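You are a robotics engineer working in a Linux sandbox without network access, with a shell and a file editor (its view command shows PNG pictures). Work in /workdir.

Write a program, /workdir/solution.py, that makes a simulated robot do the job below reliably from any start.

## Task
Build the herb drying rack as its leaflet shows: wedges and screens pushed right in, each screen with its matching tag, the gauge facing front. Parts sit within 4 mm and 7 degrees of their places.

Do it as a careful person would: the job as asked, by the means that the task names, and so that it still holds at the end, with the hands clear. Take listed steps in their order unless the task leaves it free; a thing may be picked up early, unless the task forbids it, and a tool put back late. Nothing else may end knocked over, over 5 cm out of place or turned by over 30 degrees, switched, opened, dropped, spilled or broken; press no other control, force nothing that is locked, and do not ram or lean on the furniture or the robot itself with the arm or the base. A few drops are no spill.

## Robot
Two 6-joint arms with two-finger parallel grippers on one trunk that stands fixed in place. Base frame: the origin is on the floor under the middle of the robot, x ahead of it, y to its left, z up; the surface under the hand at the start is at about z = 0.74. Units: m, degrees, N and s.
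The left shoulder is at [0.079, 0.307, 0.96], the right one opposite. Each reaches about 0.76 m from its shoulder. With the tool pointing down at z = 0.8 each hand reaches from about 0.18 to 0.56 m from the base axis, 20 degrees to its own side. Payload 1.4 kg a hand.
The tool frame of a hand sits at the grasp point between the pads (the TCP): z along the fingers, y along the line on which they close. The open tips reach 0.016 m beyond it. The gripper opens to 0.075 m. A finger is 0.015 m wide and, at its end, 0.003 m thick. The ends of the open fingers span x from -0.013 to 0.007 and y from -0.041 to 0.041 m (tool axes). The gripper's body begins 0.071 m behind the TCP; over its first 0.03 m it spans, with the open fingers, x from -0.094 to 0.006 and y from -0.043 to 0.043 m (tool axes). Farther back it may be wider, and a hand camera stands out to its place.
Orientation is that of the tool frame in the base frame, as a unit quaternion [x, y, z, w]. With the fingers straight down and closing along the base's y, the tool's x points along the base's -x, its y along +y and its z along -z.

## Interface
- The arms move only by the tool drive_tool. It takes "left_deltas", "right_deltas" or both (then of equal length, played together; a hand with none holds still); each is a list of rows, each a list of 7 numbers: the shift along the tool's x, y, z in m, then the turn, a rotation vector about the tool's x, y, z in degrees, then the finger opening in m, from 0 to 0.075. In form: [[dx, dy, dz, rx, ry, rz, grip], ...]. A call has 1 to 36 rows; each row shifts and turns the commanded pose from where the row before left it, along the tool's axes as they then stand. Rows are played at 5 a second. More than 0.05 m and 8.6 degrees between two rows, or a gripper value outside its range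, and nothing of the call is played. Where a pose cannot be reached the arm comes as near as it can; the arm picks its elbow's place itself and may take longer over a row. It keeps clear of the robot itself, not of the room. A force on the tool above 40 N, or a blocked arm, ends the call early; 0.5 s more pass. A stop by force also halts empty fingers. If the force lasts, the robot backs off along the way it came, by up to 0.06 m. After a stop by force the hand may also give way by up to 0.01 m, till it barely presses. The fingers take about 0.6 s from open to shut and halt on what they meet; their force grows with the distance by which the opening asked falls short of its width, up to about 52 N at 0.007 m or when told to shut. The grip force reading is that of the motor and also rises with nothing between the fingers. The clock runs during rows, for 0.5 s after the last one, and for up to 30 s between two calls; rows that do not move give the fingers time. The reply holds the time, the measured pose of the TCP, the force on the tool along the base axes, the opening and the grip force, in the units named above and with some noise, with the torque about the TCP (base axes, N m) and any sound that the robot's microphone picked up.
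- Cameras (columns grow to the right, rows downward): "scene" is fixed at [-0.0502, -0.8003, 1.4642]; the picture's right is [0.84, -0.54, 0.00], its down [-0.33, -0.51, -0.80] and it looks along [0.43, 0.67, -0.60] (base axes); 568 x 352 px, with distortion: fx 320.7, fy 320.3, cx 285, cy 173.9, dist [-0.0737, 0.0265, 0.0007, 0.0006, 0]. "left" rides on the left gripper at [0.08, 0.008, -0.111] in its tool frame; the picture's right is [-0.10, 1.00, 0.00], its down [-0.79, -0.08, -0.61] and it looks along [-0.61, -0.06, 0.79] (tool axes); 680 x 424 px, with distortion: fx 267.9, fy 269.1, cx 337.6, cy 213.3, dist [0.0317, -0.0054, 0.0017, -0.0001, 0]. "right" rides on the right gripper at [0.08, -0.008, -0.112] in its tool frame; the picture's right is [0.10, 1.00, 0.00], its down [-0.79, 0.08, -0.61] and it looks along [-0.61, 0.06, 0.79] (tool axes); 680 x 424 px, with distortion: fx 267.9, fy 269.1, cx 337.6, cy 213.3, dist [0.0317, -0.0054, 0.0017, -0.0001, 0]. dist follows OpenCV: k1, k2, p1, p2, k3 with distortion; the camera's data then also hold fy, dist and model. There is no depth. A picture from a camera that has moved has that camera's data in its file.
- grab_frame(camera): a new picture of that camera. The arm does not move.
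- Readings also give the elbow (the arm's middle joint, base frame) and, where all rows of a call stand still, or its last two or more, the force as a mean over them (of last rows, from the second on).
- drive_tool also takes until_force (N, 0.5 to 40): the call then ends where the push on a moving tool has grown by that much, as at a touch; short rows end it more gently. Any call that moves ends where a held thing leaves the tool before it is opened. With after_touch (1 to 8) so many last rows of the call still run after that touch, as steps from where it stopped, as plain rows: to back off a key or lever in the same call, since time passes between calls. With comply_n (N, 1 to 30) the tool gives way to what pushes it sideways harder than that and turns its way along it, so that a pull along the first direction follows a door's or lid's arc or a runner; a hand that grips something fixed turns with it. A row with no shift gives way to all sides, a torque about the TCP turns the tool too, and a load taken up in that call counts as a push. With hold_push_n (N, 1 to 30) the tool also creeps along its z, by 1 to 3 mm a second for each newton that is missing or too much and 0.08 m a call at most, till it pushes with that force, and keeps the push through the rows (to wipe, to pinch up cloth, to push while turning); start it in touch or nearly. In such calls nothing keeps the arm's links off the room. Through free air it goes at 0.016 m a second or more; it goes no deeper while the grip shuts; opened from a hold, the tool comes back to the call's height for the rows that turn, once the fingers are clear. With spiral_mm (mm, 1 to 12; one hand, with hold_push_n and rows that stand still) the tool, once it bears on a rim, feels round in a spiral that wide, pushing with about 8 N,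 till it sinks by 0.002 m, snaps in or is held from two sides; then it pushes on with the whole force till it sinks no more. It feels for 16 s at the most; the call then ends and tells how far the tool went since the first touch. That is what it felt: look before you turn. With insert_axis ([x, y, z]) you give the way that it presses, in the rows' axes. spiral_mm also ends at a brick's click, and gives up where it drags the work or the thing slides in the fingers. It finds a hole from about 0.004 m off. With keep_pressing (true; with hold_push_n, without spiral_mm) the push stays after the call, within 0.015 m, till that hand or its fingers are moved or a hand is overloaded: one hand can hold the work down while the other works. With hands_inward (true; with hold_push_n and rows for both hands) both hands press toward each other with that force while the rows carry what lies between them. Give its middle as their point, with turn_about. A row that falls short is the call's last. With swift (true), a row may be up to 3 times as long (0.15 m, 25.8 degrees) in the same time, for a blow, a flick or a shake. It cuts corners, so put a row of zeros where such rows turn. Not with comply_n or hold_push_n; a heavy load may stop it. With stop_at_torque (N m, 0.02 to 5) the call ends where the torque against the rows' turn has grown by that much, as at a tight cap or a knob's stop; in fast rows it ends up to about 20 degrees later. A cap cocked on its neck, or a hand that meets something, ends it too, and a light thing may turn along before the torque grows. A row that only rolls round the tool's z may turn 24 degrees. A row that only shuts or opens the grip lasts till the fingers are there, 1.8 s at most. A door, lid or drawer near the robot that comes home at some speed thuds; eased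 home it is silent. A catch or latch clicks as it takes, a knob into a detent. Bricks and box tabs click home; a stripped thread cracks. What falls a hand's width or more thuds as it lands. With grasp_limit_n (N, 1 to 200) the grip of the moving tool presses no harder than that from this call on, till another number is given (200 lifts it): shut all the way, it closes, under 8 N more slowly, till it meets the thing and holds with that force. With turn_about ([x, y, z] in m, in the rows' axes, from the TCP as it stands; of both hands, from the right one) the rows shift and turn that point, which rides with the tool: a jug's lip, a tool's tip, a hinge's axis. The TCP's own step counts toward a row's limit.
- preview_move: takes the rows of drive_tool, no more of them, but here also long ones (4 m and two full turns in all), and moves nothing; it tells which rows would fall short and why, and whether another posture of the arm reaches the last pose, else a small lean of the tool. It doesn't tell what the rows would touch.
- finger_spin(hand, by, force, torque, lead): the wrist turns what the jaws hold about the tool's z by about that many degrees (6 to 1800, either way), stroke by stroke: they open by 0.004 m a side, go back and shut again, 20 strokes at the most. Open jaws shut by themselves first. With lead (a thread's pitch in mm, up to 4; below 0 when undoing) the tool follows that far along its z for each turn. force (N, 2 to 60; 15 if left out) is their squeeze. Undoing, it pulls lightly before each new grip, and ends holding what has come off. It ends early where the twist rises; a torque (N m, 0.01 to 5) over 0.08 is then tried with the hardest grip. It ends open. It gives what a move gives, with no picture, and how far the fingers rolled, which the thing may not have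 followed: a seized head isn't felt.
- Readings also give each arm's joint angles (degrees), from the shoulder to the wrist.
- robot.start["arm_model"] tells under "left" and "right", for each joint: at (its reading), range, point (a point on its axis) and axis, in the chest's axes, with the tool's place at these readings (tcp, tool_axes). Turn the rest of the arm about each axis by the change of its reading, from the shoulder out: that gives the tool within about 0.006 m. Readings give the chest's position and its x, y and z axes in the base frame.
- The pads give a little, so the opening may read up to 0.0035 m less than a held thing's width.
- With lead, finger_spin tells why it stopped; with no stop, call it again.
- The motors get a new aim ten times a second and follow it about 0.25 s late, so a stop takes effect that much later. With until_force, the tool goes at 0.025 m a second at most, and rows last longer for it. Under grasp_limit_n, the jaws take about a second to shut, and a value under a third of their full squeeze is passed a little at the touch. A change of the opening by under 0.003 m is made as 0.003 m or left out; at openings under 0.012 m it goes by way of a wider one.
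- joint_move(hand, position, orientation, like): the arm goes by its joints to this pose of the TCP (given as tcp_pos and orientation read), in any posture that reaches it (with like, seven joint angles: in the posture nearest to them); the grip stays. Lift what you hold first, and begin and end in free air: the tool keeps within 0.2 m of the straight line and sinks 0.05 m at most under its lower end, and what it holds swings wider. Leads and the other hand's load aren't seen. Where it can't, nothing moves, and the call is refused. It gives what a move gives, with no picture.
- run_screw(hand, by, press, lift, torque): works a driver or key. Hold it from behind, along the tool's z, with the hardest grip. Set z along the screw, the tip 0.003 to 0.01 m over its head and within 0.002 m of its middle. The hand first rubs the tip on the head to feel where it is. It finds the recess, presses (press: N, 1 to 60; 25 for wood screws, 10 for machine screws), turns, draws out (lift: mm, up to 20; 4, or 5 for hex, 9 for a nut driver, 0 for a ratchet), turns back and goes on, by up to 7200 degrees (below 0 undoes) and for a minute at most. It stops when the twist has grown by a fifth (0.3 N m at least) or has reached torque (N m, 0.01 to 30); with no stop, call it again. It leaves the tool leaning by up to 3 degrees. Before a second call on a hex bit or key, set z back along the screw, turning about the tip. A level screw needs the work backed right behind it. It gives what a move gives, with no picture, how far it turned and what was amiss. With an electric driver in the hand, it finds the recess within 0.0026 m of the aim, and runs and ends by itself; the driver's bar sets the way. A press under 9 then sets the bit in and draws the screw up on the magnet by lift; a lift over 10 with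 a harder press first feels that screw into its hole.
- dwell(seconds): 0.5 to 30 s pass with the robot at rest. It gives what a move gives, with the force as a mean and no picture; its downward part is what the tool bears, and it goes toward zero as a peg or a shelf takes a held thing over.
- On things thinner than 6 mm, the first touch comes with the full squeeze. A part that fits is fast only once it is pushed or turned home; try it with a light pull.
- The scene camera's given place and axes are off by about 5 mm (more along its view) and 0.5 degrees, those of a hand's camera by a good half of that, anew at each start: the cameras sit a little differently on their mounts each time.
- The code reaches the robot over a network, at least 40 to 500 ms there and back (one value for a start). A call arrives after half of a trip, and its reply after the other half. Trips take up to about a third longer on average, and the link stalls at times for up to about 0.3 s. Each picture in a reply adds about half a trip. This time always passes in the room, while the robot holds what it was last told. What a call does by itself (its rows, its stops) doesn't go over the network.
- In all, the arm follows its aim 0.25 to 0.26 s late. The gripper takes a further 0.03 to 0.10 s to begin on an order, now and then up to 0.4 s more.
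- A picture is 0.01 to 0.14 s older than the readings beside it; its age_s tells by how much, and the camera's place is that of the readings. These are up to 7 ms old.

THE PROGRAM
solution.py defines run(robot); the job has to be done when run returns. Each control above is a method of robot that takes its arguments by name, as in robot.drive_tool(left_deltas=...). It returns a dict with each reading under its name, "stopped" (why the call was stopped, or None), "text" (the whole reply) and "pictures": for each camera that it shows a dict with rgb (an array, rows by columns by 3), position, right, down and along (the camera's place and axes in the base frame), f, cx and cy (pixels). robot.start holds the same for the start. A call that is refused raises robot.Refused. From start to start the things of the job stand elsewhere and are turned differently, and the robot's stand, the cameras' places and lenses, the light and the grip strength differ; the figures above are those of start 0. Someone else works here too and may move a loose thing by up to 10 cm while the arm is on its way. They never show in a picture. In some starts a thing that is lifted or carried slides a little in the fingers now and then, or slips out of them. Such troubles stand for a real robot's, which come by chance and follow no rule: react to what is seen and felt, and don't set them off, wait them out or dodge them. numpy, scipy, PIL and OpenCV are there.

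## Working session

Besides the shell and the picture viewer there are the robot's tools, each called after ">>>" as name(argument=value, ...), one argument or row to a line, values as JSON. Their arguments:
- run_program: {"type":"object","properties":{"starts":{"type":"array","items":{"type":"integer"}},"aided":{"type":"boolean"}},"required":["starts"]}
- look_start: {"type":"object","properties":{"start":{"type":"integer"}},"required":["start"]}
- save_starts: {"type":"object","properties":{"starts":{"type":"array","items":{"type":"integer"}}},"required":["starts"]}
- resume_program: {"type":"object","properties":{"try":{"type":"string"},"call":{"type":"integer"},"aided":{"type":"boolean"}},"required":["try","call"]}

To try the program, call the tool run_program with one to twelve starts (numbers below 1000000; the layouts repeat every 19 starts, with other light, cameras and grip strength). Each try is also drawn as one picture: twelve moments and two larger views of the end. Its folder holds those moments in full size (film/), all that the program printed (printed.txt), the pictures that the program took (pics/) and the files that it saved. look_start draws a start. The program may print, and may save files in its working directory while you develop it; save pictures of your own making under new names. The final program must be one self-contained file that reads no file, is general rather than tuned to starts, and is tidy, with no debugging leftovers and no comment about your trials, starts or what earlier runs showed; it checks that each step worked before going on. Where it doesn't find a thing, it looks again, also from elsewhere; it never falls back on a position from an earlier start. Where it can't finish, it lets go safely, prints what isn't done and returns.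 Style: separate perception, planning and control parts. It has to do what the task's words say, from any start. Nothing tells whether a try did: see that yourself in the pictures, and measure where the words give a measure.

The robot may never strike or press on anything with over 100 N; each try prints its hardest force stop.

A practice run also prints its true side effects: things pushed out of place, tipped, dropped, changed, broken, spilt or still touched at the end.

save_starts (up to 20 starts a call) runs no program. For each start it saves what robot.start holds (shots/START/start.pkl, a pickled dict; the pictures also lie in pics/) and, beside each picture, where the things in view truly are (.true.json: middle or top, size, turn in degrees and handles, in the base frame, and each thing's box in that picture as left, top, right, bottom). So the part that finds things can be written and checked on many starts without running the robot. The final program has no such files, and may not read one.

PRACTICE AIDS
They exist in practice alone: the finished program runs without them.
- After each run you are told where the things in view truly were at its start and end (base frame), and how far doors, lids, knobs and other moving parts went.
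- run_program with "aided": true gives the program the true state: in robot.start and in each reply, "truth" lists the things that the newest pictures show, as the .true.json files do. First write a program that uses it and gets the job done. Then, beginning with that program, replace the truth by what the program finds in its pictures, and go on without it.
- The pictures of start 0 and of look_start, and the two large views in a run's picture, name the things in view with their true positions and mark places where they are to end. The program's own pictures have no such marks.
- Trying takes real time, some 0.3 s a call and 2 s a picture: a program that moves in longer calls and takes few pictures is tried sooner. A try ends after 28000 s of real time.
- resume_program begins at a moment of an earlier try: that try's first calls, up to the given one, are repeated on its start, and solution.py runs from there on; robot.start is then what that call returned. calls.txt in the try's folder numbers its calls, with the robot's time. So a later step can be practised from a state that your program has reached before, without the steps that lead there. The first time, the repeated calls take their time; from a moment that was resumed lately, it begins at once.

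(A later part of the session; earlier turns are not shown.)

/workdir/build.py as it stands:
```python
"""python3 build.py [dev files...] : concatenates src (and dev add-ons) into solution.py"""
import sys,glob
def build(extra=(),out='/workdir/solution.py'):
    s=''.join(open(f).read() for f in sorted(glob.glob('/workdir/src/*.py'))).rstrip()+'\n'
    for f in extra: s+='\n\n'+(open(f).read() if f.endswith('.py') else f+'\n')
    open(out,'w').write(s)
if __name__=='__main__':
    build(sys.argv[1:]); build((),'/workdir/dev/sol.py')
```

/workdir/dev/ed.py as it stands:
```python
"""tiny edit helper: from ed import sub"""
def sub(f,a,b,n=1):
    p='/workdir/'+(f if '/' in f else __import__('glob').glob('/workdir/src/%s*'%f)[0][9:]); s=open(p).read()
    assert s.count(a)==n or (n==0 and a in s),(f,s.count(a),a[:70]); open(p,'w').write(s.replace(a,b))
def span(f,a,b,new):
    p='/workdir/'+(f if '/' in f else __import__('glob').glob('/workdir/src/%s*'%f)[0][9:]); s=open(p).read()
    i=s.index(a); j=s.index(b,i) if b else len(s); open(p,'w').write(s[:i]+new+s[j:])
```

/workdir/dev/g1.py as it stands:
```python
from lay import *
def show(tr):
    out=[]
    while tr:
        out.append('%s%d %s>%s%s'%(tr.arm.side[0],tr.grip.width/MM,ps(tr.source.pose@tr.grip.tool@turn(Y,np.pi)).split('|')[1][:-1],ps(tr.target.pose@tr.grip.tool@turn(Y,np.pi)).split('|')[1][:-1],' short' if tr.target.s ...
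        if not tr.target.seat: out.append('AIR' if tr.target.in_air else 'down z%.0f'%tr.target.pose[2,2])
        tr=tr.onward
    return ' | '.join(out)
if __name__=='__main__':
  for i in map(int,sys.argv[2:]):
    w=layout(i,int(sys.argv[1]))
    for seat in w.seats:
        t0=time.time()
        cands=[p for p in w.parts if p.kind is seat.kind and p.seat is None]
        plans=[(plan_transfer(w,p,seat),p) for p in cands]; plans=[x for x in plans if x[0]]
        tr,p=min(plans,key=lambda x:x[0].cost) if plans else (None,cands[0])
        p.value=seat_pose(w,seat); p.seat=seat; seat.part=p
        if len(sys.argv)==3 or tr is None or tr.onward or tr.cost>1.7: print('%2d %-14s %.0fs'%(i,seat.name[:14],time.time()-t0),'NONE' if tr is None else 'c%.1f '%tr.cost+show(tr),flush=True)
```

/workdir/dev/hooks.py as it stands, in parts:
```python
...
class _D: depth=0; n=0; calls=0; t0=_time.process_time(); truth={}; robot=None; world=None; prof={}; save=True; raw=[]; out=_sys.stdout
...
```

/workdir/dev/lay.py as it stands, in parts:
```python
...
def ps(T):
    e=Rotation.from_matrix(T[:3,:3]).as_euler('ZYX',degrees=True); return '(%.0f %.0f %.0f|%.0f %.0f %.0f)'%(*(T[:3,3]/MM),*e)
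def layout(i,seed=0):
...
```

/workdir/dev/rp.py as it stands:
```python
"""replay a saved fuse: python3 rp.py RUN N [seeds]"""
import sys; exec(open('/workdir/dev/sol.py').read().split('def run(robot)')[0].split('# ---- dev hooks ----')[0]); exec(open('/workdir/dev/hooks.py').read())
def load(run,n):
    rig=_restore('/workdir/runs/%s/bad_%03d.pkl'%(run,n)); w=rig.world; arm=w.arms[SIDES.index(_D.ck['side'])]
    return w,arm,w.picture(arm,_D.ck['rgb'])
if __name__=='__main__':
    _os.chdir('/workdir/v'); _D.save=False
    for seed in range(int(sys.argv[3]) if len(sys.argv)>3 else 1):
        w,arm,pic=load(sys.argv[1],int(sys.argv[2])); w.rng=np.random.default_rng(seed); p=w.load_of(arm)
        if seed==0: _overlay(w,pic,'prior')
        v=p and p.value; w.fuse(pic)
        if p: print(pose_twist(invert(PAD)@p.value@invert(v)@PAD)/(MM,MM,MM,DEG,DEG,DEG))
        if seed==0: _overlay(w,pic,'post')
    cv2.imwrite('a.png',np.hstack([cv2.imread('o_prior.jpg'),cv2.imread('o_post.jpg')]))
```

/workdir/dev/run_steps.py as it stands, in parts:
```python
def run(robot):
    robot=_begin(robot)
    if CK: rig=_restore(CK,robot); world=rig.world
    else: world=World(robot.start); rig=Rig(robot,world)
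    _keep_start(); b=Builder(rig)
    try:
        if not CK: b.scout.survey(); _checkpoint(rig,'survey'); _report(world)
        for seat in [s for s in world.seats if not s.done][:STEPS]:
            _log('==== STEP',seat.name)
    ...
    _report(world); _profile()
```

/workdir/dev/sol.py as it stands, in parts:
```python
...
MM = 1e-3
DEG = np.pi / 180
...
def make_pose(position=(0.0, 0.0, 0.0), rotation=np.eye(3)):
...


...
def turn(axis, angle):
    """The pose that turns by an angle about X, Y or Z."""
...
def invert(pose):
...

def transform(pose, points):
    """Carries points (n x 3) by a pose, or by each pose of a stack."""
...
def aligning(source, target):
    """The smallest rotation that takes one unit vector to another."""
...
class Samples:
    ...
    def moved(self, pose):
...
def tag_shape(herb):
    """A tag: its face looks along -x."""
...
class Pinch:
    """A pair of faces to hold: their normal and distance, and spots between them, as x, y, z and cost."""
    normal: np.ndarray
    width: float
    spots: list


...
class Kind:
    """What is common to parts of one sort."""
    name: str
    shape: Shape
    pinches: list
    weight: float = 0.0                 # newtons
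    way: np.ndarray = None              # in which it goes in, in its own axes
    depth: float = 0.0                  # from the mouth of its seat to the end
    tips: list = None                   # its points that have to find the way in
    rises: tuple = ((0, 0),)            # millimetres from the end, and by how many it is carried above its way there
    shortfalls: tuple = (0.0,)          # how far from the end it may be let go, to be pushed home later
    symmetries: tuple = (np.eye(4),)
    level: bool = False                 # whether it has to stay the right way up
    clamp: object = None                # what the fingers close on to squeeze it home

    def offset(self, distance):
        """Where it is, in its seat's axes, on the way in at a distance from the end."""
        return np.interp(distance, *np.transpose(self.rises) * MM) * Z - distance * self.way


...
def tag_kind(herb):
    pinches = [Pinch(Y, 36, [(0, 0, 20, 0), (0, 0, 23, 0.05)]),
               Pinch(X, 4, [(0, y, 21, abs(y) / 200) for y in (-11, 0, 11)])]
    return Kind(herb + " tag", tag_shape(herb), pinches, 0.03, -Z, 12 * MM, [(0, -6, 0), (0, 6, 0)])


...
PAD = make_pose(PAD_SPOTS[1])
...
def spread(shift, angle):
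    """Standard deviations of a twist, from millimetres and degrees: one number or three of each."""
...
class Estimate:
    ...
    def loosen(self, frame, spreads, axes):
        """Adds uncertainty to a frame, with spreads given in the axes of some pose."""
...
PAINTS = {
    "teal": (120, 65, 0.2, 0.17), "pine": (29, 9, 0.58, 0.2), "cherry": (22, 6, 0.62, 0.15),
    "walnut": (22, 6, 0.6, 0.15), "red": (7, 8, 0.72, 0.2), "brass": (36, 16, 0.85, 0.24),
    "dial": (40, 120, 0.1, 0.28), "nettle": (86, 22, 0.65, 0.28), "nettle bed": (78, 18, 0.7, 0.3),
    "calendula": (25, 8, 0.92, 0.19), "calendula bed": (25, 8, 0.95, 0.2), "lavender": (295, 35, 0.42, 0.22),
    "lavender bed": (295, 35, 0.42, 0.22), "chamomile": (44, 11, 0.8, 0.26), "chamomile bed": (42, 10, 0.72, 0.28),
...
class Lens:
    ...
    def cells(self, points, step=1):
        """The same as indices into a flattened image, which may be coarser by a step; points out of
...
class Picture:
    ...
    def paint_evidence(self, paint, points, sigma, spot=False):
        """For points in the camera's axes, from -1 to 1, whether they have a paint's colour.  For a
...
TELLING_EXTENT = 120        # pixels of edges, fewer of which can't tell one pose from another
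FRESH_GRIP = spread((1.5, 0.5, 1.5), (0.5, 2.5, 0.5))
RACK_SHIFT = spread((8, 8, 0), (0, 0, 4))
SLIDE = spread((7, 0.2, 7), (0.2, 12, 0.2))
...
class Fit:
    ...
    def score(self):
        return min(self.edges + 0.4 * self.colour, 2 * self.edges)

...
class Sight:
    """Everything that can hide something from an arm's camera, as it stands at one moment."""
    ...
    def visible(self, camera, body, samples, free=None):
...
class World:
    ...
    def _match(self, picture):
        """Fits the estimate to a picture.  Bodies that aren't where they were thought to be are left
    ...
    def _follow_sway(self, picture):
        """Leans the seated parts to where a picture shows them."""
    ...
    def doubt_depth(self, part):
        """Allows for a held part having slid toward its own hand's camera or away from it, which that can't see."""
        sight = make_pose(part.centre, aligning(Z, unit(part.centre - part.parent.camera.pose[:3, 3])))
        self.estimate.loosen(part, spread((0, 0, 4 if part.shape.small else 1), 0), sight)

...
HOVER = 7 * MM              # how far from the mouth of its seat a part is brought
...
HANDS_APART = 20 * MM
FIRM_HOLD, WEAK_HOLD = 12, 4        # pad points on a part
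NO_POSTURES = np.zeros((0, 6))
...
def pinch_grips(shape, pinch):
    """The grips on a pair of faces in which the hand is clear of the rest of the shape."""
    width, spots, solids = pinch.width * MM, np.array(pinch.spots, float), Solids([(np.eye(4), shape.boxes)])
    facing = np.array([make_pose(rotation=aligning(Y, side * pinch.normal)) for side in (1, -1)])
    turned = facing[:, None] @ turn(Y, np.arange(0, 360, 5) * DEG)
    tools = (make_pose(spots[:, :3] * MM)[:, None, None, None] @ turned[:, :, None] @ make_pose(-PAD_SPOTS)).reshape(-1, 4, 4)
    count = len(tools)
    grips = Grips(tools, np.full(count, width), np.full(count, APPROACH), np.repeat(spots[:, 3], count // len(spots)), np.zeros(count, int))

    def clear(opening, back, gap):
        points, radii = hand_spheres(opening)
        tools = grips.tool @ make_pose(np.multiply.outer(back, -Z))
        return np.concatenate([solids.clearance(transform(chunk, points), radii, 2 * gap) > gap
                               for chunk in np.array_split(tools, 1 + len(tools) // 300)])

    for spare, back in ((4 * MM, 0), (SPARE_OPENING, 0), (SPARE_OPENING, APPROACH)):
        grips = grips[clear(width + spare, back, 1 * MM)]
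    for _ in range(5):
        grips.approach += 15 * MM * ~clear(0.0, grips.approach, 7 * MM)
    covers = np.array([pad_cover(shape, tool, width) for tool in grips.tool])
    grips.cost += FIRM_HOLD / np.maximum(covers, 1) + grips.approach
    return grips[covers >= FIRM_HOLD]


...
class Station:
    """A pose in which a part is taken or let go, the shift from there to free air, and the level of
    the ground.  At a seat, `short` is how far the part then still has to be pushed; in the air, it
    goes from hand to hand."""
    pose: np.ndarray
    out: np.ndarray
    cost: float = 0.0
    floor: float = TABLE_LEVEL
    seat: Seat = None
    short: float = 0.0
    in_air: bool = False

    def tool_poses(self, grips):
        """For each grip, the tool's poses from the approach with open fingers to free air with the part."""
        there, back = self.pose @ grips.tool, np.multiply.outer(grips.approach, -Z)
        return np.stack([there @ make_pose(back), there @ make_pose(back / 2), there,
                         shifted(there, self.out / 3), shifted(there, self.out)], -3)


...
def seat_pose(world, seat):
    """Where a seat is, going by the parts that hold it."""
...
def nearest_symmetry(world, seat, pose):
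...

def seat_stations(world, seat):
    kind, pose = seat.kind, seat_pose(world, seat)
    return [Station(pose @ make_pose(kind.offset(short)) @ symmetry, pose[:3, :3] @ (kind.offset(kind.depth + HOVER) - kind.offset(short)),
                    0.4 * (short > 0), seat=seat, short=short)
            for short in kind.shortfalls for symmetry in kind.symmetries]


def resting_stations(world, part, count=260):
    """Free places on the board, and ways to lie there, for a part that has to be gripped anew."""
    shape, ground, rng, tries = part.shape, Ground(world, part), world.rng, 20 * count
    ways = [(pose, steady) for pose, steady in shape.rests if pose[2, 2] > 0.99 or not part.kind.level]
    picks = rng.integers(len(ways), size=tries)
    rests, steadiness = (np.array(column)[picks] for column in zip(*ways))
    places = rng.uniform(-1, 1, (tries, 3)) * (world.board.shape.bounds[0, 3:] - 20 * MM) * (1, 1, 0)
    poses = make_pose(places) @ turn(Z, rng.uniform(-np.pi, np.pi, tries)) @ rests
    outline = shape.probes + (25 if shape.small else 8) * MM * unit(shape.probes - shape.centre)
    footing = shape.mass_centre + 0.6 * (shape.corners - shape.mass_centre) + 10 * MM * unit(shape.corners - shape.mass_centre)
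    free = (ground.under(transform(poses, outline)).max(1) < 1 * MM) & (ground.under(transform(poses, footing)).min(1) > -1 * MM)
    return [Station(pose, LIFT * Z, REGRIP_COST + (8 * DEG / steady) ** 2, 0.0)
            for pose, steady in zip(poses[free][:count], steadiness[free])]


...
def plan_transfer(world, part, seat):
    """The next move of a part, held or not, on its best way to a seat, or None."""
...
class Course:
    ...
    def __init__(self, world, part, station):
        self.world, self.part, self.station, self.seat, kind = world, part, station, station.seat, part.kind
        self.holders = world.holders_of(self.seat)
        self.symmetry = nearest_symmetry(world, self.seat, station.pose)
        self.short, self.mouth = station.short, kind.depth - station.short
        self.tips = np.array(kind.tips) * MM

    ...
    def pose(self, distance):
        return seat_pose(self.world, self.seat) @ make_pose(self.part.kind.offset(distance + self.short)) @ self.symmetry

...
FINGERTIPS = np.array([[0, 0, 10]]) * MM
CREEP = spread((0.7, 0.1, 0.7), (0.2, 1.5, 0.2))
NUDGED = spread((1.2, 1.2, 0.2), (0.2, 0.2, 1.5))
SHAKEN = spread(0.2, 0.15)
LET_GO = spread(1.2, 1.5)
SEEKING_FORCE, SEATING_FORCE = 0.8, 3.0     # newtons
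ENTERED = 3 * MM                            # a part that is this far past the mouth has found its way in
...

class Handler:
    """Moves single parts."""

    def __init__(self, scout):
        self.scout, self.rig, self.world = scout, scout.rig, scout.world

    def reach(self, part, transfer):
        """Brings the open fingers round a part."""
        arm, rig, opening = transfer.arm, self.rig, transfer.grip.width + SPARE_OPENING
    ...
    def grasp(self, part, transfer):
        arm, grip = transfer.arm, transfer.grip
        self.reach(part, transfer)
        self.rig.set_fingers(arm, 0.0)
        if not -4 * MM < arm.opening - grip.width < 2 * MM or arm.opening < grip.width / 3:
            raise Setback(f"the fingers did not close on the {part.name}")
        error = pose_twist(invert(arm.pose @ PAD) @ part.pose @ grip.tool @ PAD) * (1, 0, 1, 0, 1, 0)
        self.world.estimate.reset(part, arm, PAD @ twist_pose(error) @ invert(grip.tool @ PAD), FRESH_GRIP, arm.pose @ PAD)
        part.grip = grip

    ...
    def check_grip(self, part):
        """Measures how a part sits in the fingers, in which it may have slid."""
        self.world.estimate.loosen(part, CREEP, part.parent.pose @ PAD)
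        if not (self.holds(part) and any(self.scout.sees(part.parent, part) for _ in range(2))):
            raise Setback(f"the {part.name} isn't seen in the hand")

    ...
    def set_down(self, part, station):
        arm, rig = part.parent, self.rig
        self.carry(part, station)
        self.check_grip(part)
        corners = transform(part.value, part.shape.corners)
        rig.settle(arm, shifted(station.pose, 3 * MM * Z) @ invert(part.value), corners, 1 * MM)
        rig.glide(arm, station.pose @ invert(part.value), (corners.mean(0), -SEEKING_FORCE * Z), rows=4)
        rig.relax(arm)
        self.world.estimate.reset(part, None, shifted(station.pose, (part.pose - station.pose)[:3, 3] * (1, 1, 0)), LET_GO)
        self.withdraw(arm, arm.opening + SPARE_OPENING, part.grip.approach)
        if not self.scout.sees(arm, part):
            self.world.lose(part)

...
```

View /workdir/v/a.png

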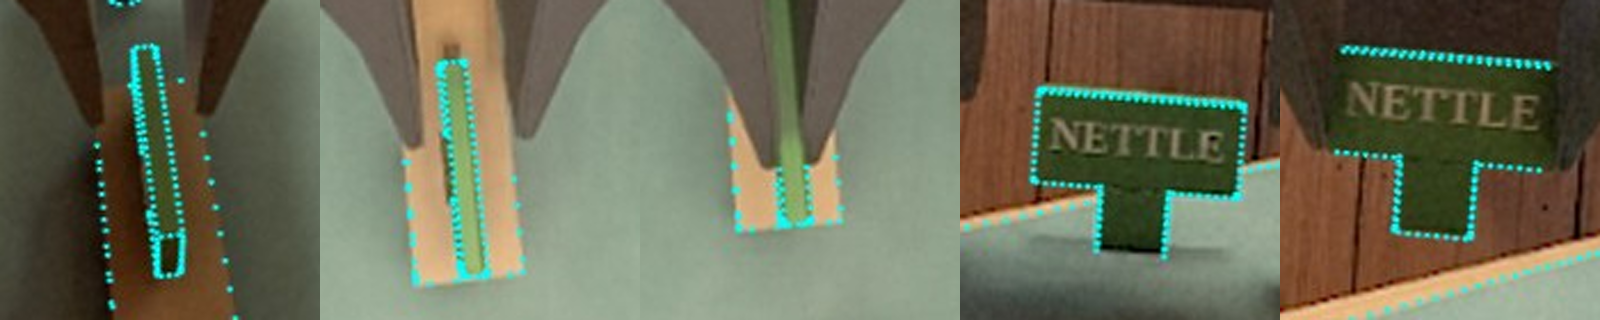

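```bash
cd /workdir && export OMP_NUM_THREADS=1 OPENBLAS_NUM_THREADS=1; cat > dev/t14.py <<'E'
"""colour statistics from saved pictures: t14.py RUN..."""
import sys,glob; runs=sys.argv[1:]; __name__='x'; exec(open('/workdir/dev/rp.py').read())
_D.save=False; _D.out=open('/dev/null','w'); data={}
for run in runs:
  for f in sorted(glob.glob('/workdir/runs/%s/bad_*.pkl'%run)):
    w,arm,pic=load(f.split('/')[-2],int(f[-7:-4])); w._follow_sway(pic)
    if not w._match(pic): continue
    s=Sight(w,arm)
    for b in w.bodies:
        if not b.known or pic.fits[b].edges<0.55 or pic.fits[b].extent<100: continue
        fa=s.visible(pic.pose,b,b.shape.faces,pic.free).moved(b.pose)
        for paint in np.unique(fa.labels):
            pts=transform(invert(pic.pose),fa.points[fa.labels==paint])
            if len(pts)<15: continue
            rgb=np.median(pic.light.reshape(-1,3)[pic.lens.cells(pts)],0)
            data.setdefault((b.name.split()[-1],paint),[]).append([*cv2.cvtColor((rgb[None,None]**(1/2.2)).astype(np.float32),cv2.COLOR_RGB2HSV)[0,0],pic.paint_evidence(paint,pts,1).mean(),*rgb])
_pickle.dump(data,open('/workdir/v/col.pkl','wb'))
np.set_printoptions(precision=2)
for k,v in sorted(data.items()):
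    v=np.array(v); h=PAINTS[k[1]][0]; v[:,0]=(v[:,0]-h+180)%360-180+h
    print(*k,len(v),PAINTS[k[1]],'h',np.percentile(v[:,0],(0,15,85,100)).round(),'s',np.percentile(v[:,1],(0,15,85,100)),'ev',np.percentile(v[:,3],(0,50)))
E
python3 dev/t14.py 026_start0 027_start0
```

```text
bar cherry 20 (22, 6, 0.62, 0.15) h [20. 23. 24. 24.] s [0.53 0.56 0.7  0.81] ev [-0.26  0.53]
base walnut 26 (22, 6, 0.6, 0.15) h [21. 23. 32. 43.] s [0.37 0.41 0.69 0.71] ev [-0.83  0.06]
board pine 45 (29, 9, 0.58, 0.2) h [23. 28. 40. 59.] s [0.21 0.44 0.62 0.71] ev [-0.3   0.55]
board teal 56 (120, 65, 0.2, 0.17) h [ 80.  93. 106. 124.] s [0.14 0.17 0.2  0.23] ev [0.27 0.79]
frame pine 58 (29, 9, 0.58, 0.2) h [23. 24. 29. 33.] s [0.53 0.57 0.73 0.77] ev [0.2  0.63]
gauge brass 10 (36, 16, 0.85, 0.24) h [31. 32. 39. 40.] s [0.68 0.69 0.74 0.77] ev [0.05 0.41]
gauge dial 10 (40, 120, 0.1, 0.28) h [ 26.  48. 164. 171.] s [0.   0.01 0.06 0.18] ev [0.27 0.44]
screen brass 74 (36, 16, 0.85, 0.24) h [20. 31. 51. 57.] s [0.28 0.58 0.88 0.97] ev [-0.29  0.35]
screen calendula 37 (25, 8, 0.92, 0.19) h [23. 25. 26. 27.] s [0.74 0.83 0.89 0.91] ev [0.34 0.71]
screen calendula bed 41 (25, 8, 0.95, 0.2) h [20. 22. 25. 26.] s [0.79 0.88 0.92 0.95] ev [0.19 0.77]
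screen chamomile 10 (44, 11, 0.8, 0.26) h [45. 46. 59. 61.] s [0.22 0.24 0.76 0.83] ev [-0.48  0.07]
screen chamomile bed 10 (42, 10, 0.72, 0.28) h [37. 41. 56. 59.] s [0.13 0.32 0.72 0.8 ] ev [-0.21  0.12]
screen lavender 28 (295, 35, 0.42, 0.22) h [278. 287. 316. 329.] s [0.15 0.3  0.42 0.53] ev [0.   0.59]
screen lavender bed 38 (295, 35, 0.42, 0.22) h [281. 284. 300. 308.] s [0.3  0.31 0.35 0.39] ev [0.14 0.71]
screen nettle 26 (86, 22, 0.65, 0.28) h [ 70.  87.  97. 102.] s [0.51 0.54 0.62 0.73] ev [0.16 0.71]
screen nettle bed 27 (78, 18, 0.7, 0.3) h [64. 72. 81. 82.] s [0.55 0.6  0.67 0.71] ev [0.06 0.54]
screen pine 122 (29, 9, 0.58, 0.2) h [21. 28. 34. 80.] s [0.26 0.49 0.61 0.73] ev [-0.79  0.54]
tag calendula 15 (25, 8, 0.92, 0.19) h [20. 21. 25. 26.] s [0.82 0.86 0.94 0.95] ev [0.24 0.63]
tag chamomile 17 (44, 11, 0.8, 0.26) h [36. 39. 41. 41.] s [0.79 0.87 0.91 0.92] ev [0.17 0.76]
tag lavender 21 (295, 35, 0.42, 0.22) h [301. 315. 332. 349.] s [0.27 0.31 0.44 0.46] ev [-0.33  0.06]
tag nettle 15 (86, 22, 0.65, 0.28) h [22. 57. 83. 93.] s [0.19 0.4  0.62 0.66] ev [-0.61 -0.03]
wedge red 22 (7, 8, 0.72, 0.2) h [ 6.  7. 10. 16.] s [0.68 0.71 0.85 0.9 ] ev [0.1  0.57]
```

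```bash
cd /workdir/dev && cat > /tmp/e1.py <<'E'
from ed import *
sub('42','"nettle": (86, 22, 0.65, 0.28)','"nettle": (82, 31, 0.64, 0.3)')
sub('42','"lavender": (295, 35, 0.42, 0.22)','"lavender": (305, 48, 0.42, 0.22)')
sub('44','return min(self.edges + 0.4 * self.colour, 2 * self.edges)','return min(self.edges + max(0.4 * self.colour, 0.25 * self.colour), 2 * self.edges)')
sub('44','FRESH_GRIP = spread((1.5, 0.5, 1.5), (0.5, 2.5, 0.5))','FRESH_GRIP = spread((1.5, 0.5, 1.5), (0.5, 2.5, 0.5))\nLIGHT_GRIP = spread((1.2, 0.5, 1.2), (0.5, 0.7, 0.5))')
sub('44','''        sight = make_pose(part.centre, aligning(Z''','''        sight = make_pose(part.centre, aligning(Z''')
sub('74','''CREEP = spread((0.7, 0.1, 0.7), (0.2, 1.5, 0.2))
''','')
sub('74','LET_GO = spread(1.2, 1.5)\n','')
sub('74','* (1, 1, 0)), LET_GO)','* (1, 1, 0)), NUDGED)')
sub('74','''class Handler:''','''def grip_spread(part):
    return LIGHT_GRIP if part.shape.small else FRESH_GRIP


class Handler:''')
sub('74','@ invert(grip.tool @ PAD), FRESH_GRIP, arm.pose @ PAD)','@ invert(grip.tool @ PAD), grip_spread(part), arm.pose @ PAD)')
sub('74','loosen(part, CREEP, part.parent.pose @ PAD)','loosen(part, 0.5 * grip_spread(part), part.parent.pose @ PAD)')
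sub('25','''    """A pair of faces to hold: their normal and distance, and spots between them, as x, y, z and cost."""
    normal: np.ndarray
    width: float
    spots: list
''','''    """A pair of faces to hold: their normal and distance, spots between them, as x, y, z and cost,
    and whether the very tips of the fingers will do."""
    normal: np.ndarray
    width: float
    spots: list
    by_tips: bool = False
''')
sub('25','''               Pinch(X, 4, [(0, y, 21, abs(y) / 200) for y in (-11, 0, 11)])]
    return Kind(herb + " tag", tag_shape(herb), pinches, 0.03, -Z, 12 * MM, [(0, -6, 0), (0, 6, 0)])''',
'''               Pinch(X, 4, [(0, y, 21, abs(y) / 200) for y in (-11, 0, 11)]),
               Pinch(Y, 36, [(side * x, 0, z, 0) for side in (1, -1) for x in (4.5, 5.5, 6.5, 7.5) for z in (19, 23)], True)]
    return Kind(herb + " tag", tag_shape(herb), pinches, 0.03, -Z, 12 * MM, [(0, -6, 0), (0, 6, 0)], leans=(0.0, -5 * DEG, 5 * DEG))''')
sub('25','''    symmetries: tuple = (np.eye(4),)
''','''    leans: tuple = (0.0,)               # angles about y at which it may be put in, to right itself
    symmetries: tuple = (np.eye(4),)
''')
sub('52','return grips[covers >= FIRM_HOLD]','return grips[covers >= (WEAK_HOLD + 2 if pinch.by_tips else FIRM_HOLD)]')
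sub('52','FIRM_HOLD, WEAK_HOLD = 12, 4 ','FIRM_HOLD, WEAK_HOLD = 12, 2 ')
span('52','def seat_stations','def resting_stations','''def seat_stations(world, seat):
    kind, pose = seat.kind, seat_pose(world, seat)
    return [Station(pose @ make_pose(kind.offset(short)) @ turn(Y, lean) @ symmetry,
                    pose[:3, :3] @ (kind.offset(kind.depth + HOVER) - kind.offset(short)),
                    0.4 * (short > 0) + 0.4 * (lean != 0), seat=seat, short=short, lean=lean)
            for short in kind.shortfalls for lean in kind.leans for symmetry in kind.symmetries]


''')
sub('52','''    short: float = 0.0
    in_air''','''    short: float = 0.0
    lean: float = 0.0
    in_air''')
sub('52','self.symmetry = nearest_symmetry(world, self.seat, station.pose)','self.attitude = turn(Y, station.lean) @ nearest_symmetry(world, self.seat, station.pose)')
sub('52','@ self.symmetry','@ self.attitude')
E
PYTHONPATH=. python3 /tmp/e1.py; cd ..; python3 build.py dev/hooks.py dev/traces.py dev/run_steps.py "CK='/workdir/runs/026_start0/ck_nettle_screen_c253.pkl';STEPS=14;MOST_MOVES=8;KEEP_ALL=True"; cd dev; export OMP_NUM_THREADS=1 OPENBLAS_NUM_THREADS=1; cat > g5.py <<'E'
"""plans for fallen parts: g5.py seatname count"""
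from g1 import *
rng=np.random.default_rng(int(sys.argv[3]) if len(sys.argv)>3 else 0)
for n in range(int(sys.argv[2])):
    i=rng.integers(19); w=layout(i,n+1)
    for seat in w.seats:
        p=[p for p in w.parts if p.kind is seat.kind and p.seat is None][0]
        if seat.name==sys.argv[1]: break
        p.value=seat_pose(w,seat); p.seat=seat; seat.part=p
    lv=p.kind.level; p.kind.level=False; sts=[s for s in resting_stations(w,p) if 'tag' not in p.name or s.pose[1,3]>-0.05]; p.kind.level=lv
    p.value=sts[0].pose; t0=time.time(); tr=plan_transfer(w,p,seat)
    print('%2d %s %.0fs'%(i,ps(p.pose),time.time()-t0),'NONE' if tr is None else 'c%.1f '%tr.cost+show(tr),flush=True)
E
python3 g5.py "nettle tag" 12 | grep -v missing
```

```text
16 (33 419 4|-174 0 -45) 6s c4.2 l4 -84 10 -0>99 10 -0 | down z1 | l4 -81 -50 -0>-90 -5 5
12 (16 308 4|52 0 -45) 7s c3.5 l4 -38 -25 -0>-142 20 0 | down z1 | l36 -52 -55 -0>-0 -55 -0
 9 (-117 83 2|150 90 -0) 5s c2.6 r36 150 40 -0>-0 -50 -0
 5 (-63 48 0|-32 -0 0) 5s c0.8 l36 -32 -55 0>-0 -55 -0
 5 (-68 54 4|41 -0 45) 7s c3.5 r4 131 -10 0>105 35 -0 | down z1 | l36 15 -70 -0>-0 -70 0
 0 (-109 -12 18|-12 0 -90) 7s c3.9 r4 78 20 -0>22 -25 -0 | down z1 | r4 22 5 -0>94 -40 -7
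 1 (-126 16 18|89 0 90) 6s c6.2 l4 -1 -5 0>-75 -50 0 | down z1 | r4 105 -35 0>91 10 -0 | down z1 | r36 1 -55 -0>-0 -55 -0
 0 (-52 65 4|-129 0 -45) 6s c3.7 r4 141 -5 0>-130 40 0 | down z1 | r36 -40 -55 0>-0 -55 -0
 3 (-138 64 28|115 0 180) 6s c7.4 l4 -155 35 0>-53 -55 -0 | down z0 | r4 -53 -5 -0>-45 -50 -0 | down z1 | r4 -45 5 -0>94 -40 -7
15 (-65 12 18|-83 0 -90) 7s c6.5 l4 7 -30 -0>-107 -30 -0 | down z0 | r4 -107 35 0>51 -55 -0 | down z1 | r36 -39 -55 -0>-0 -55 -0
12 (-40 40 18|165 0 90) 7s c6.2 r4 75 15 0>89 -30 0 | down z1 | r4 89 15 0>-50 -30 0 | down z1 | r36 40 -55 -0>-0 -55 -0
17 (-112 -36 4|-154 0 -45) 4s c1.4 r4 -64 5 -0>94 -40 -7
```

>>> resume_program(
  try="026_start0",
  call=253,
  aided=true,
)

```text
start 0: the program ran to its end; ended at 1365 s after 279 calls; force stops 0; side effects: none; picture: runs/028_start0/film.png
truly, at the start (base frame, m): side frame middle [0.575, 0.26, 0.872], turned -95.0 degrees; side frame middle [0.57, 0.208, 0.872], turned 85.0 degrees; top bar middle [0.474, -0.455, 0.76], turned -5.0 degrees; wedge key middle [0.4, -0.573, 0.752], turned 117.0 degrees; wedge key middle [0.257, -0.479, 0.764], turned 27.0 degrees; humidity gauge middle [0.498, -0.523, 0.788], turned -95.0 degrees; nettle screen middle [0.357, -0.32, 0.76], turned -95.0 degrees; nettle tag middle [0.366, 0.22, 0.771], turned -95.0 degrees; calendula screen middle [0.551, 0.075, 0.76], turned -95.0 degrees; calendula tag middle [0.371, 0.282, 0.771], turned -95.0 degrees; lavender screen middle [0.392, 0.089, 0.76], turned -95.0 degrees; lavender tag middle [0.435, 0.214, 0.771], turned -95.0 degrees; chamomile screen middle [0.516, -0.334, 0.76], turned -95.0 degrees; chamomile tag middle [0.441, 0.276, 0.771], turned -95.0 degrees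; teal work board middle [0.452, -0.122, 0.757], turned -95.0 degrees; rack base middle [0.527, -0.129, 0.765], turned -95.0 degrees
truly, at the end (base frame, m): side frame middle [0.533, -0.059, 0.876], turned -95.0 degrees; side frame middle [0.521, -0.199, 0.876], turned 85.0 degrees; top bar middle [0.527, -0.128, 0.964], turned 85.0 degrees; wedge key middle [0.533, -0.057, 0.984], turned -95.0 degrees; wedge key middle [0.521, -0.201, 0.985], turned 86.0 degrees; humidity gauge middle [0.527, -0.129, 0.99], turned 86.0 degrees; nettle screen middle [0.509, -0.127, 0.808], turned -95.0 degrees; calendula screen middle [0.509, -0.127, 0.846], turned -96.0 degrees; lavender screen middle [0.51, -0.125, 0.884], turned -95.0 degrees; chamomile screen middle [0.51, -0.126, 0.922], turned -95.0 degrees; chamomile tag middle [0.466, -0.079, 0.933], turned -93.0 degrees; rack base middle [0.527, -0.129, 0.765], turned -95.0 degrees; teal work board middle [0.452, -0.122, 0.757], turned -95.0 degrees; herb drying rack leaflet middle [0.76, -0.136, 0.873], turned -98.0 degrees
```

```bash
cd /workdir && ./lb 028 | head -100
```

```text
c253 ==== STEP nettle tag
c253 plan nettle tag l36 c1.81 (-118.7 333.9 34.2|-0.2 -50.2 0.1) > (3.3 43.3 80.9|0.1 -55.1 -0.1) short 0
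c277 SEATED nettle tag off (0.3 0.1 0.5|1.1 0.1 0.0) nominal (-0.6 0.2 0.7|1.1 0.2 0.0)
c277 ==== STEP calendula screen
c277 plan calendula screen r14 c0.61 (24.0 204.8 19.8|0.2 -40.0 0.1) > (0.3 0.2 106.0|-0.2 -40.0 0.0) short 0
c308 SEATED calendula screen off (-3.1 -0.8 0.2|0.2 -0.2 0.2) nominal (-2.8 -0.4 0.3|0.0 -0.1 0.2)
c308 plan push calendula screen l14 c0.18 (-1.7 -0.4 92.9|-0.6 -75.2 0.7) > (1.5 0.6 92.9|-0.3 -75.0 0.1) short 0
c324 SEATED calendula screen off (-0.8 -0.8 0.1|0.2 0.2 -0.1) nominal (-0.3 -0.2 0.2|0.1 0.3 -0.0)
c324 ==== STEP calendula tag
c324 plan calendula tag l36 c1.51 (-119.8 395.8 34.2|0.9 -49.7 0.1) > (5.1 43.6 119.7|0.1 -49.8 -0.1) short 0
c358 SEATED calendula tag off (0.4 0.0 1.1|0.4 -0.6 -0.2) nominal (0.1 0.8 1.3|-0.1 -0.4 -0.3)
c358 ==== STEP lavender screen
c358 plan lavender screen r14 c0.89 (-133.0 204.7 22.1|0.0 -20.0 0.1) > (-21.4 0.9 146.2|-0.2 -20.0 -0.0) short 25
c383 SEATED lavender screen off (-21.9 -1.6 0.1|-0.6 -0.0 0.1) nominal (-21.3 -1.1 0.2|-0.7 0.1 0.1)
c383 plan push lavender screen l14 c0.18 (-20.1 -0.6 131.0|-1.1 -75.0 0.5) > (1.8 0.5 130.9|-0.2 -75.0 0.0) short 0
c400 SEATED lavender screen off (-0.9 0.5 0.1|-0.0 -0.1 0.2) nominal (-0.3 0.7 0.1|-0.1 0.1 0.2)
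c400 ==== STEP lavender tag
c400 plan lavender tag l36 c1.20 (-49.1 334.0 34.8|-0.2 -44.9 0.2) > (5.5 44.3 158.5|-0.3 -45.0 0.3) short 0
c412 ERR laven [-3.2 -0.7 -0.4] tilt 20/0
c412 path right 4s NONE
c414 ERR laven [ 0.6 -1.4 -1.4] tilt 13/0
c421 stir err [-2.3 0.7 -0.3] f [-0.1, -0.4, -0.2] rem 8.7/12 side [-2.4 0.6 -0. -2.3 0.6 -0. ]
c424 stir err [-2.1 0.8 0.8] f [0.0, -0.4, -0.1] rem 0.8/12 side [-2.2 0.9 -0.1 -2.1 0.9 -0. ]
c429 ERR laven [ 3.1 -1.5 -0.1] tilt 0/0
c431 ERR laven [ 3.1 -1.7 -0. ] tilt 0/0
c431 SEATED lavender tag off (-2.3 0.7 0.5|1.5 -1.0 0.1) nominal (-1.9 1.3 0.6|1.6 -0.9 0.1)
c431 plan push lavender tag r36 c0.82 (-3.0 45.1 151.2|1.1 -71.0 0.4) > (-0.4 44.8 150.9|-0.1 -70.1 0.0) short 0
c435 ERR laven [ 3.1 -1.2 0.1] tilt 0/0
c439 ERR laven [ 3.1 -1.2 0.1] tilt 0/0
c446 SEATED lavender tag off (0.3 0.6 0.4|1.1 0.3 0.3) nominal (0.1 2.4 0.6|1.2 0.3 0.3)
c446 ==== STEP chamomile screen
c446 plan chamomile screen r14 c0.48 (27.8 -204.7 22.6|-0.0 -15.1 -0.1) > (4.7 0.5 184.6|-0.2 -15.0 -0.0) short 0
c472 SEATED chamomile screen off (-1.1 -0.3 -0.4|0.1 0.3 0.0) nominal (-0.6 -0.8 -0.4|0.1 0.4 0.0)
c472 ==== STEP chamomile tag
c472 plan chamomile tag l36 c1.23 (-49.0 396.2 34.7|-1.4 -44.8 0.0) > (5.6 43.2 196.0|0.2 -44.8 0.0) short 0
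c499 SEATED chamomile tag off (0.4 -0.3 0.9|1.6 -0.8 -0.1) nominal (0.6 0.6 1.0|1.5 -0.8 -0.2)
c499 ==== STEP gauge
c499 plan gauge r14 c0.30 (80.1 -392.0 53.4|-90.3 -64.8 -0.8) > (75.1 -2.1 254.9|89.8 -65.1 0.2) short 0
c530 ERR gauge [-0. 1. -3.7] tilt 1/0
c532 SEATED gauge off (-0.2 1.1 -0.3|2.5 1.3 1.0) nominal (0.9 -0.8 -0.3|-177.3 1.1 1.1)
```

View /workdir/runs/028_start0/film.png

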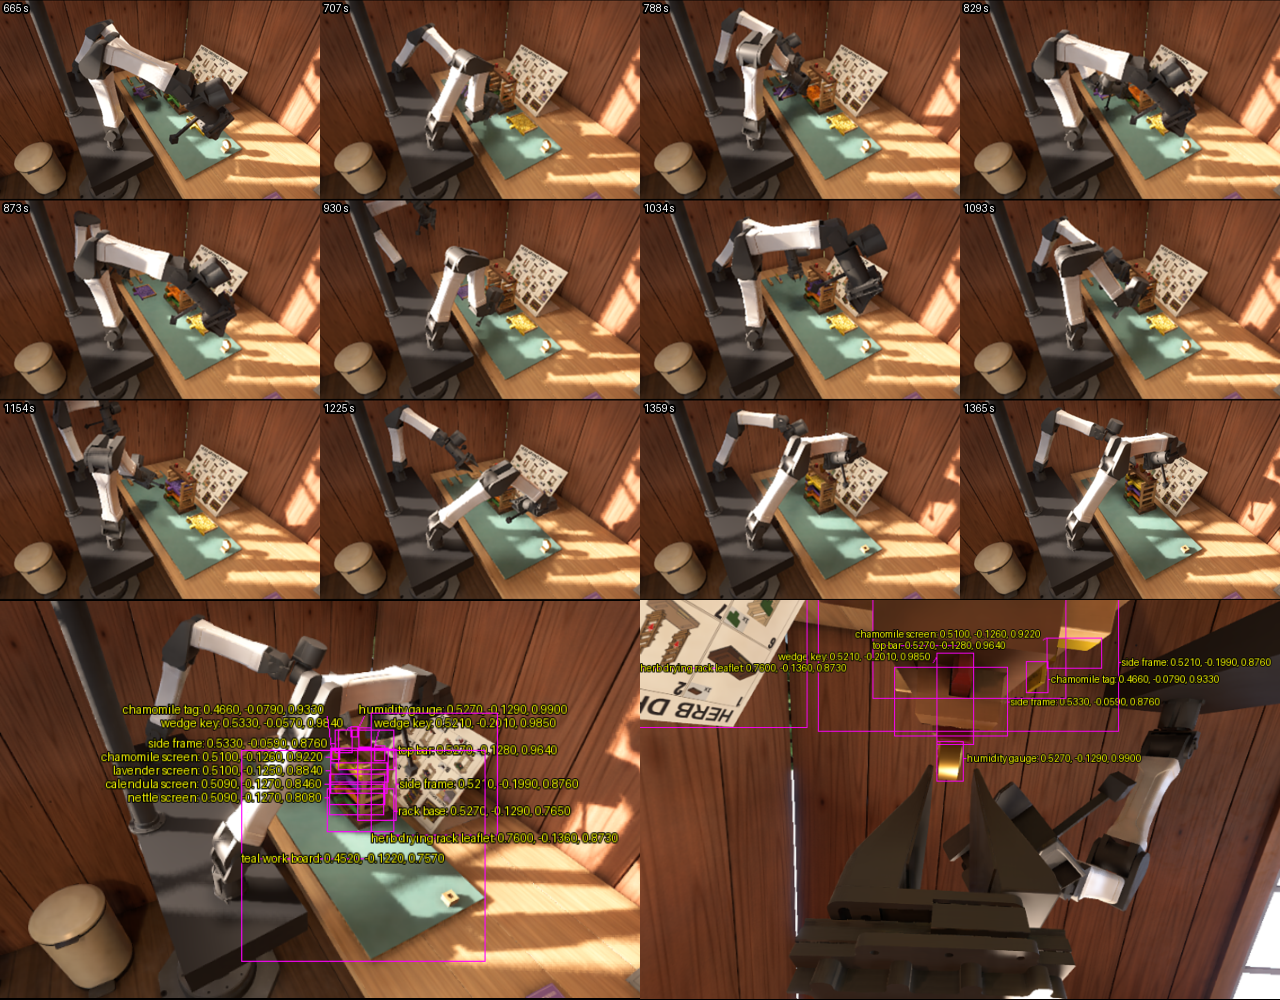

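```bash
cd /workdir && ./lg 028 130 | sed -n '/STEP lavender tag/,/SEATED lavender tag/p'; tail -1 runs/028_start0/log.txt
```

```text
c400 ==== STEP lavender tag
c400 plan lavender tag l36 c1.20 (-49.1 334.0 34.8|-0.2 -44.9 0.2) > (5.5 44.3 158.5|-0.3 -45.0 0.3) short 0
c400 take lavender tag
c403 pic 98 left OK 0.98 lavt 0.98/0.4/262
c407 settle err [-0.2 -1.1 0.3] f [2.6, -1.0, -3.3] 
c408 width 34.7 force 52
c409 settle err [-0.3 -1. 0.3] f [-2.8, 1.2, 0.1] 
c410 pic 99 left OK 1.01 lavt 1.09/0.4/282
c410 insert lavender tag
c411 travel err [-1.9 -0.6 0.7] f [-1.6, 0.4, -0.6] 
c412 pic 100 left OK 0.88 lavt 0.81/0.5/301
c412 in hand moved [ 1.2 0. 1.1 -0.2 20.1 0.1]
c412 ERR laven [-3.2 -0.7 -0.4] tilt 20/0
c412 observe 
c412 path right 4s NONE
c414 pic 101 right OK 0.90 lavt 0.45/0.4/141
c414 in hand moved [-1.4 -0.4 1.7 0.1 -7.1 0.1]
c414 ERR laven [ 0.6 -1.4 -1.4] tilt 13/0
c414 seek 
c419 settle err [0.6 0.3 0.5] f [0.5, -0.9, -2.3] rem 14.6/12 side [ 0.2 -0.4 0. 
c420 glide err [-2.2 0.6 1.2] f [-0.7, 0.2, 2.7] rem 10.2/12 side [-1.9 1.1 -0.
c421 stir err [-2.3 0.7 -0.3] f [-0.1, -0.4, -0.2] rem 8.7/12 side [-2.4 0.6 -0.
c421 -> True
c421 advance 
c422 glide err [-2.4 0.8 2.9] f [0.3, 0.2, 1.0] rem 2.9/12 side [-2.5 0.7 -0. 
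c423 glide err [-2.1 0.8 2.3] f [-0.7, 0.4, 0.5] rem 2.3/12 side [-2.2 0.7 -0. 
c424 stir err [-2.1 0.8 0.8] f [0.0, -0.4, -0.1] rem 0.8/12 side [-2.2 0.9 -0.1
c425 glide err [-5.2 2.2 -5.2] f [-0.8, 0.6, 2.2] rem -5.2/12 side [-5.9 2.2 -0.
c426 relax err [-0.1 -0.9 1.7] f [0.0, -0.7, 1.7] rem -3.5/12 side [-5.6 1.2 -0.1 -5.6 1.2 -
c429 pic 102 left OK 0.82 lavt 0.97/0.2/250
c429 ERR laven [ 3.1 -1.5 -0.1] tilt 0/0
c429 sits_right lavender tag
c431 pic 103 left OK 0.72 lavs 0.11/0.7/1058 lavt 0.67/0.6/217
c431 ERR laven [ 3.1 -1.7 -0. ] tilt 0/0
c431 -> False
c431 SEATED lavender tag off (-2.3 0.7 0.5|1.5 -1.0 0.1) nominal (-1.9 1.3 0.6|1.6 -0.9 0.1)
  117 c532  {'choose': (8, 29), 'plan_path': (44, 12), 'picture': (60, 3), 'fuse': (60, 56), 'take': (8, 17), 'ranked_views': (24, 12), 'observe': (8, 21), 'seek': (8, 0), 'advance': (11, 0), 'insert': (8, 46), 'next_move': (19, 117), 'sits_right': (11, 16), 'park': (5, 2), 'push_home': (3, 8)}
```

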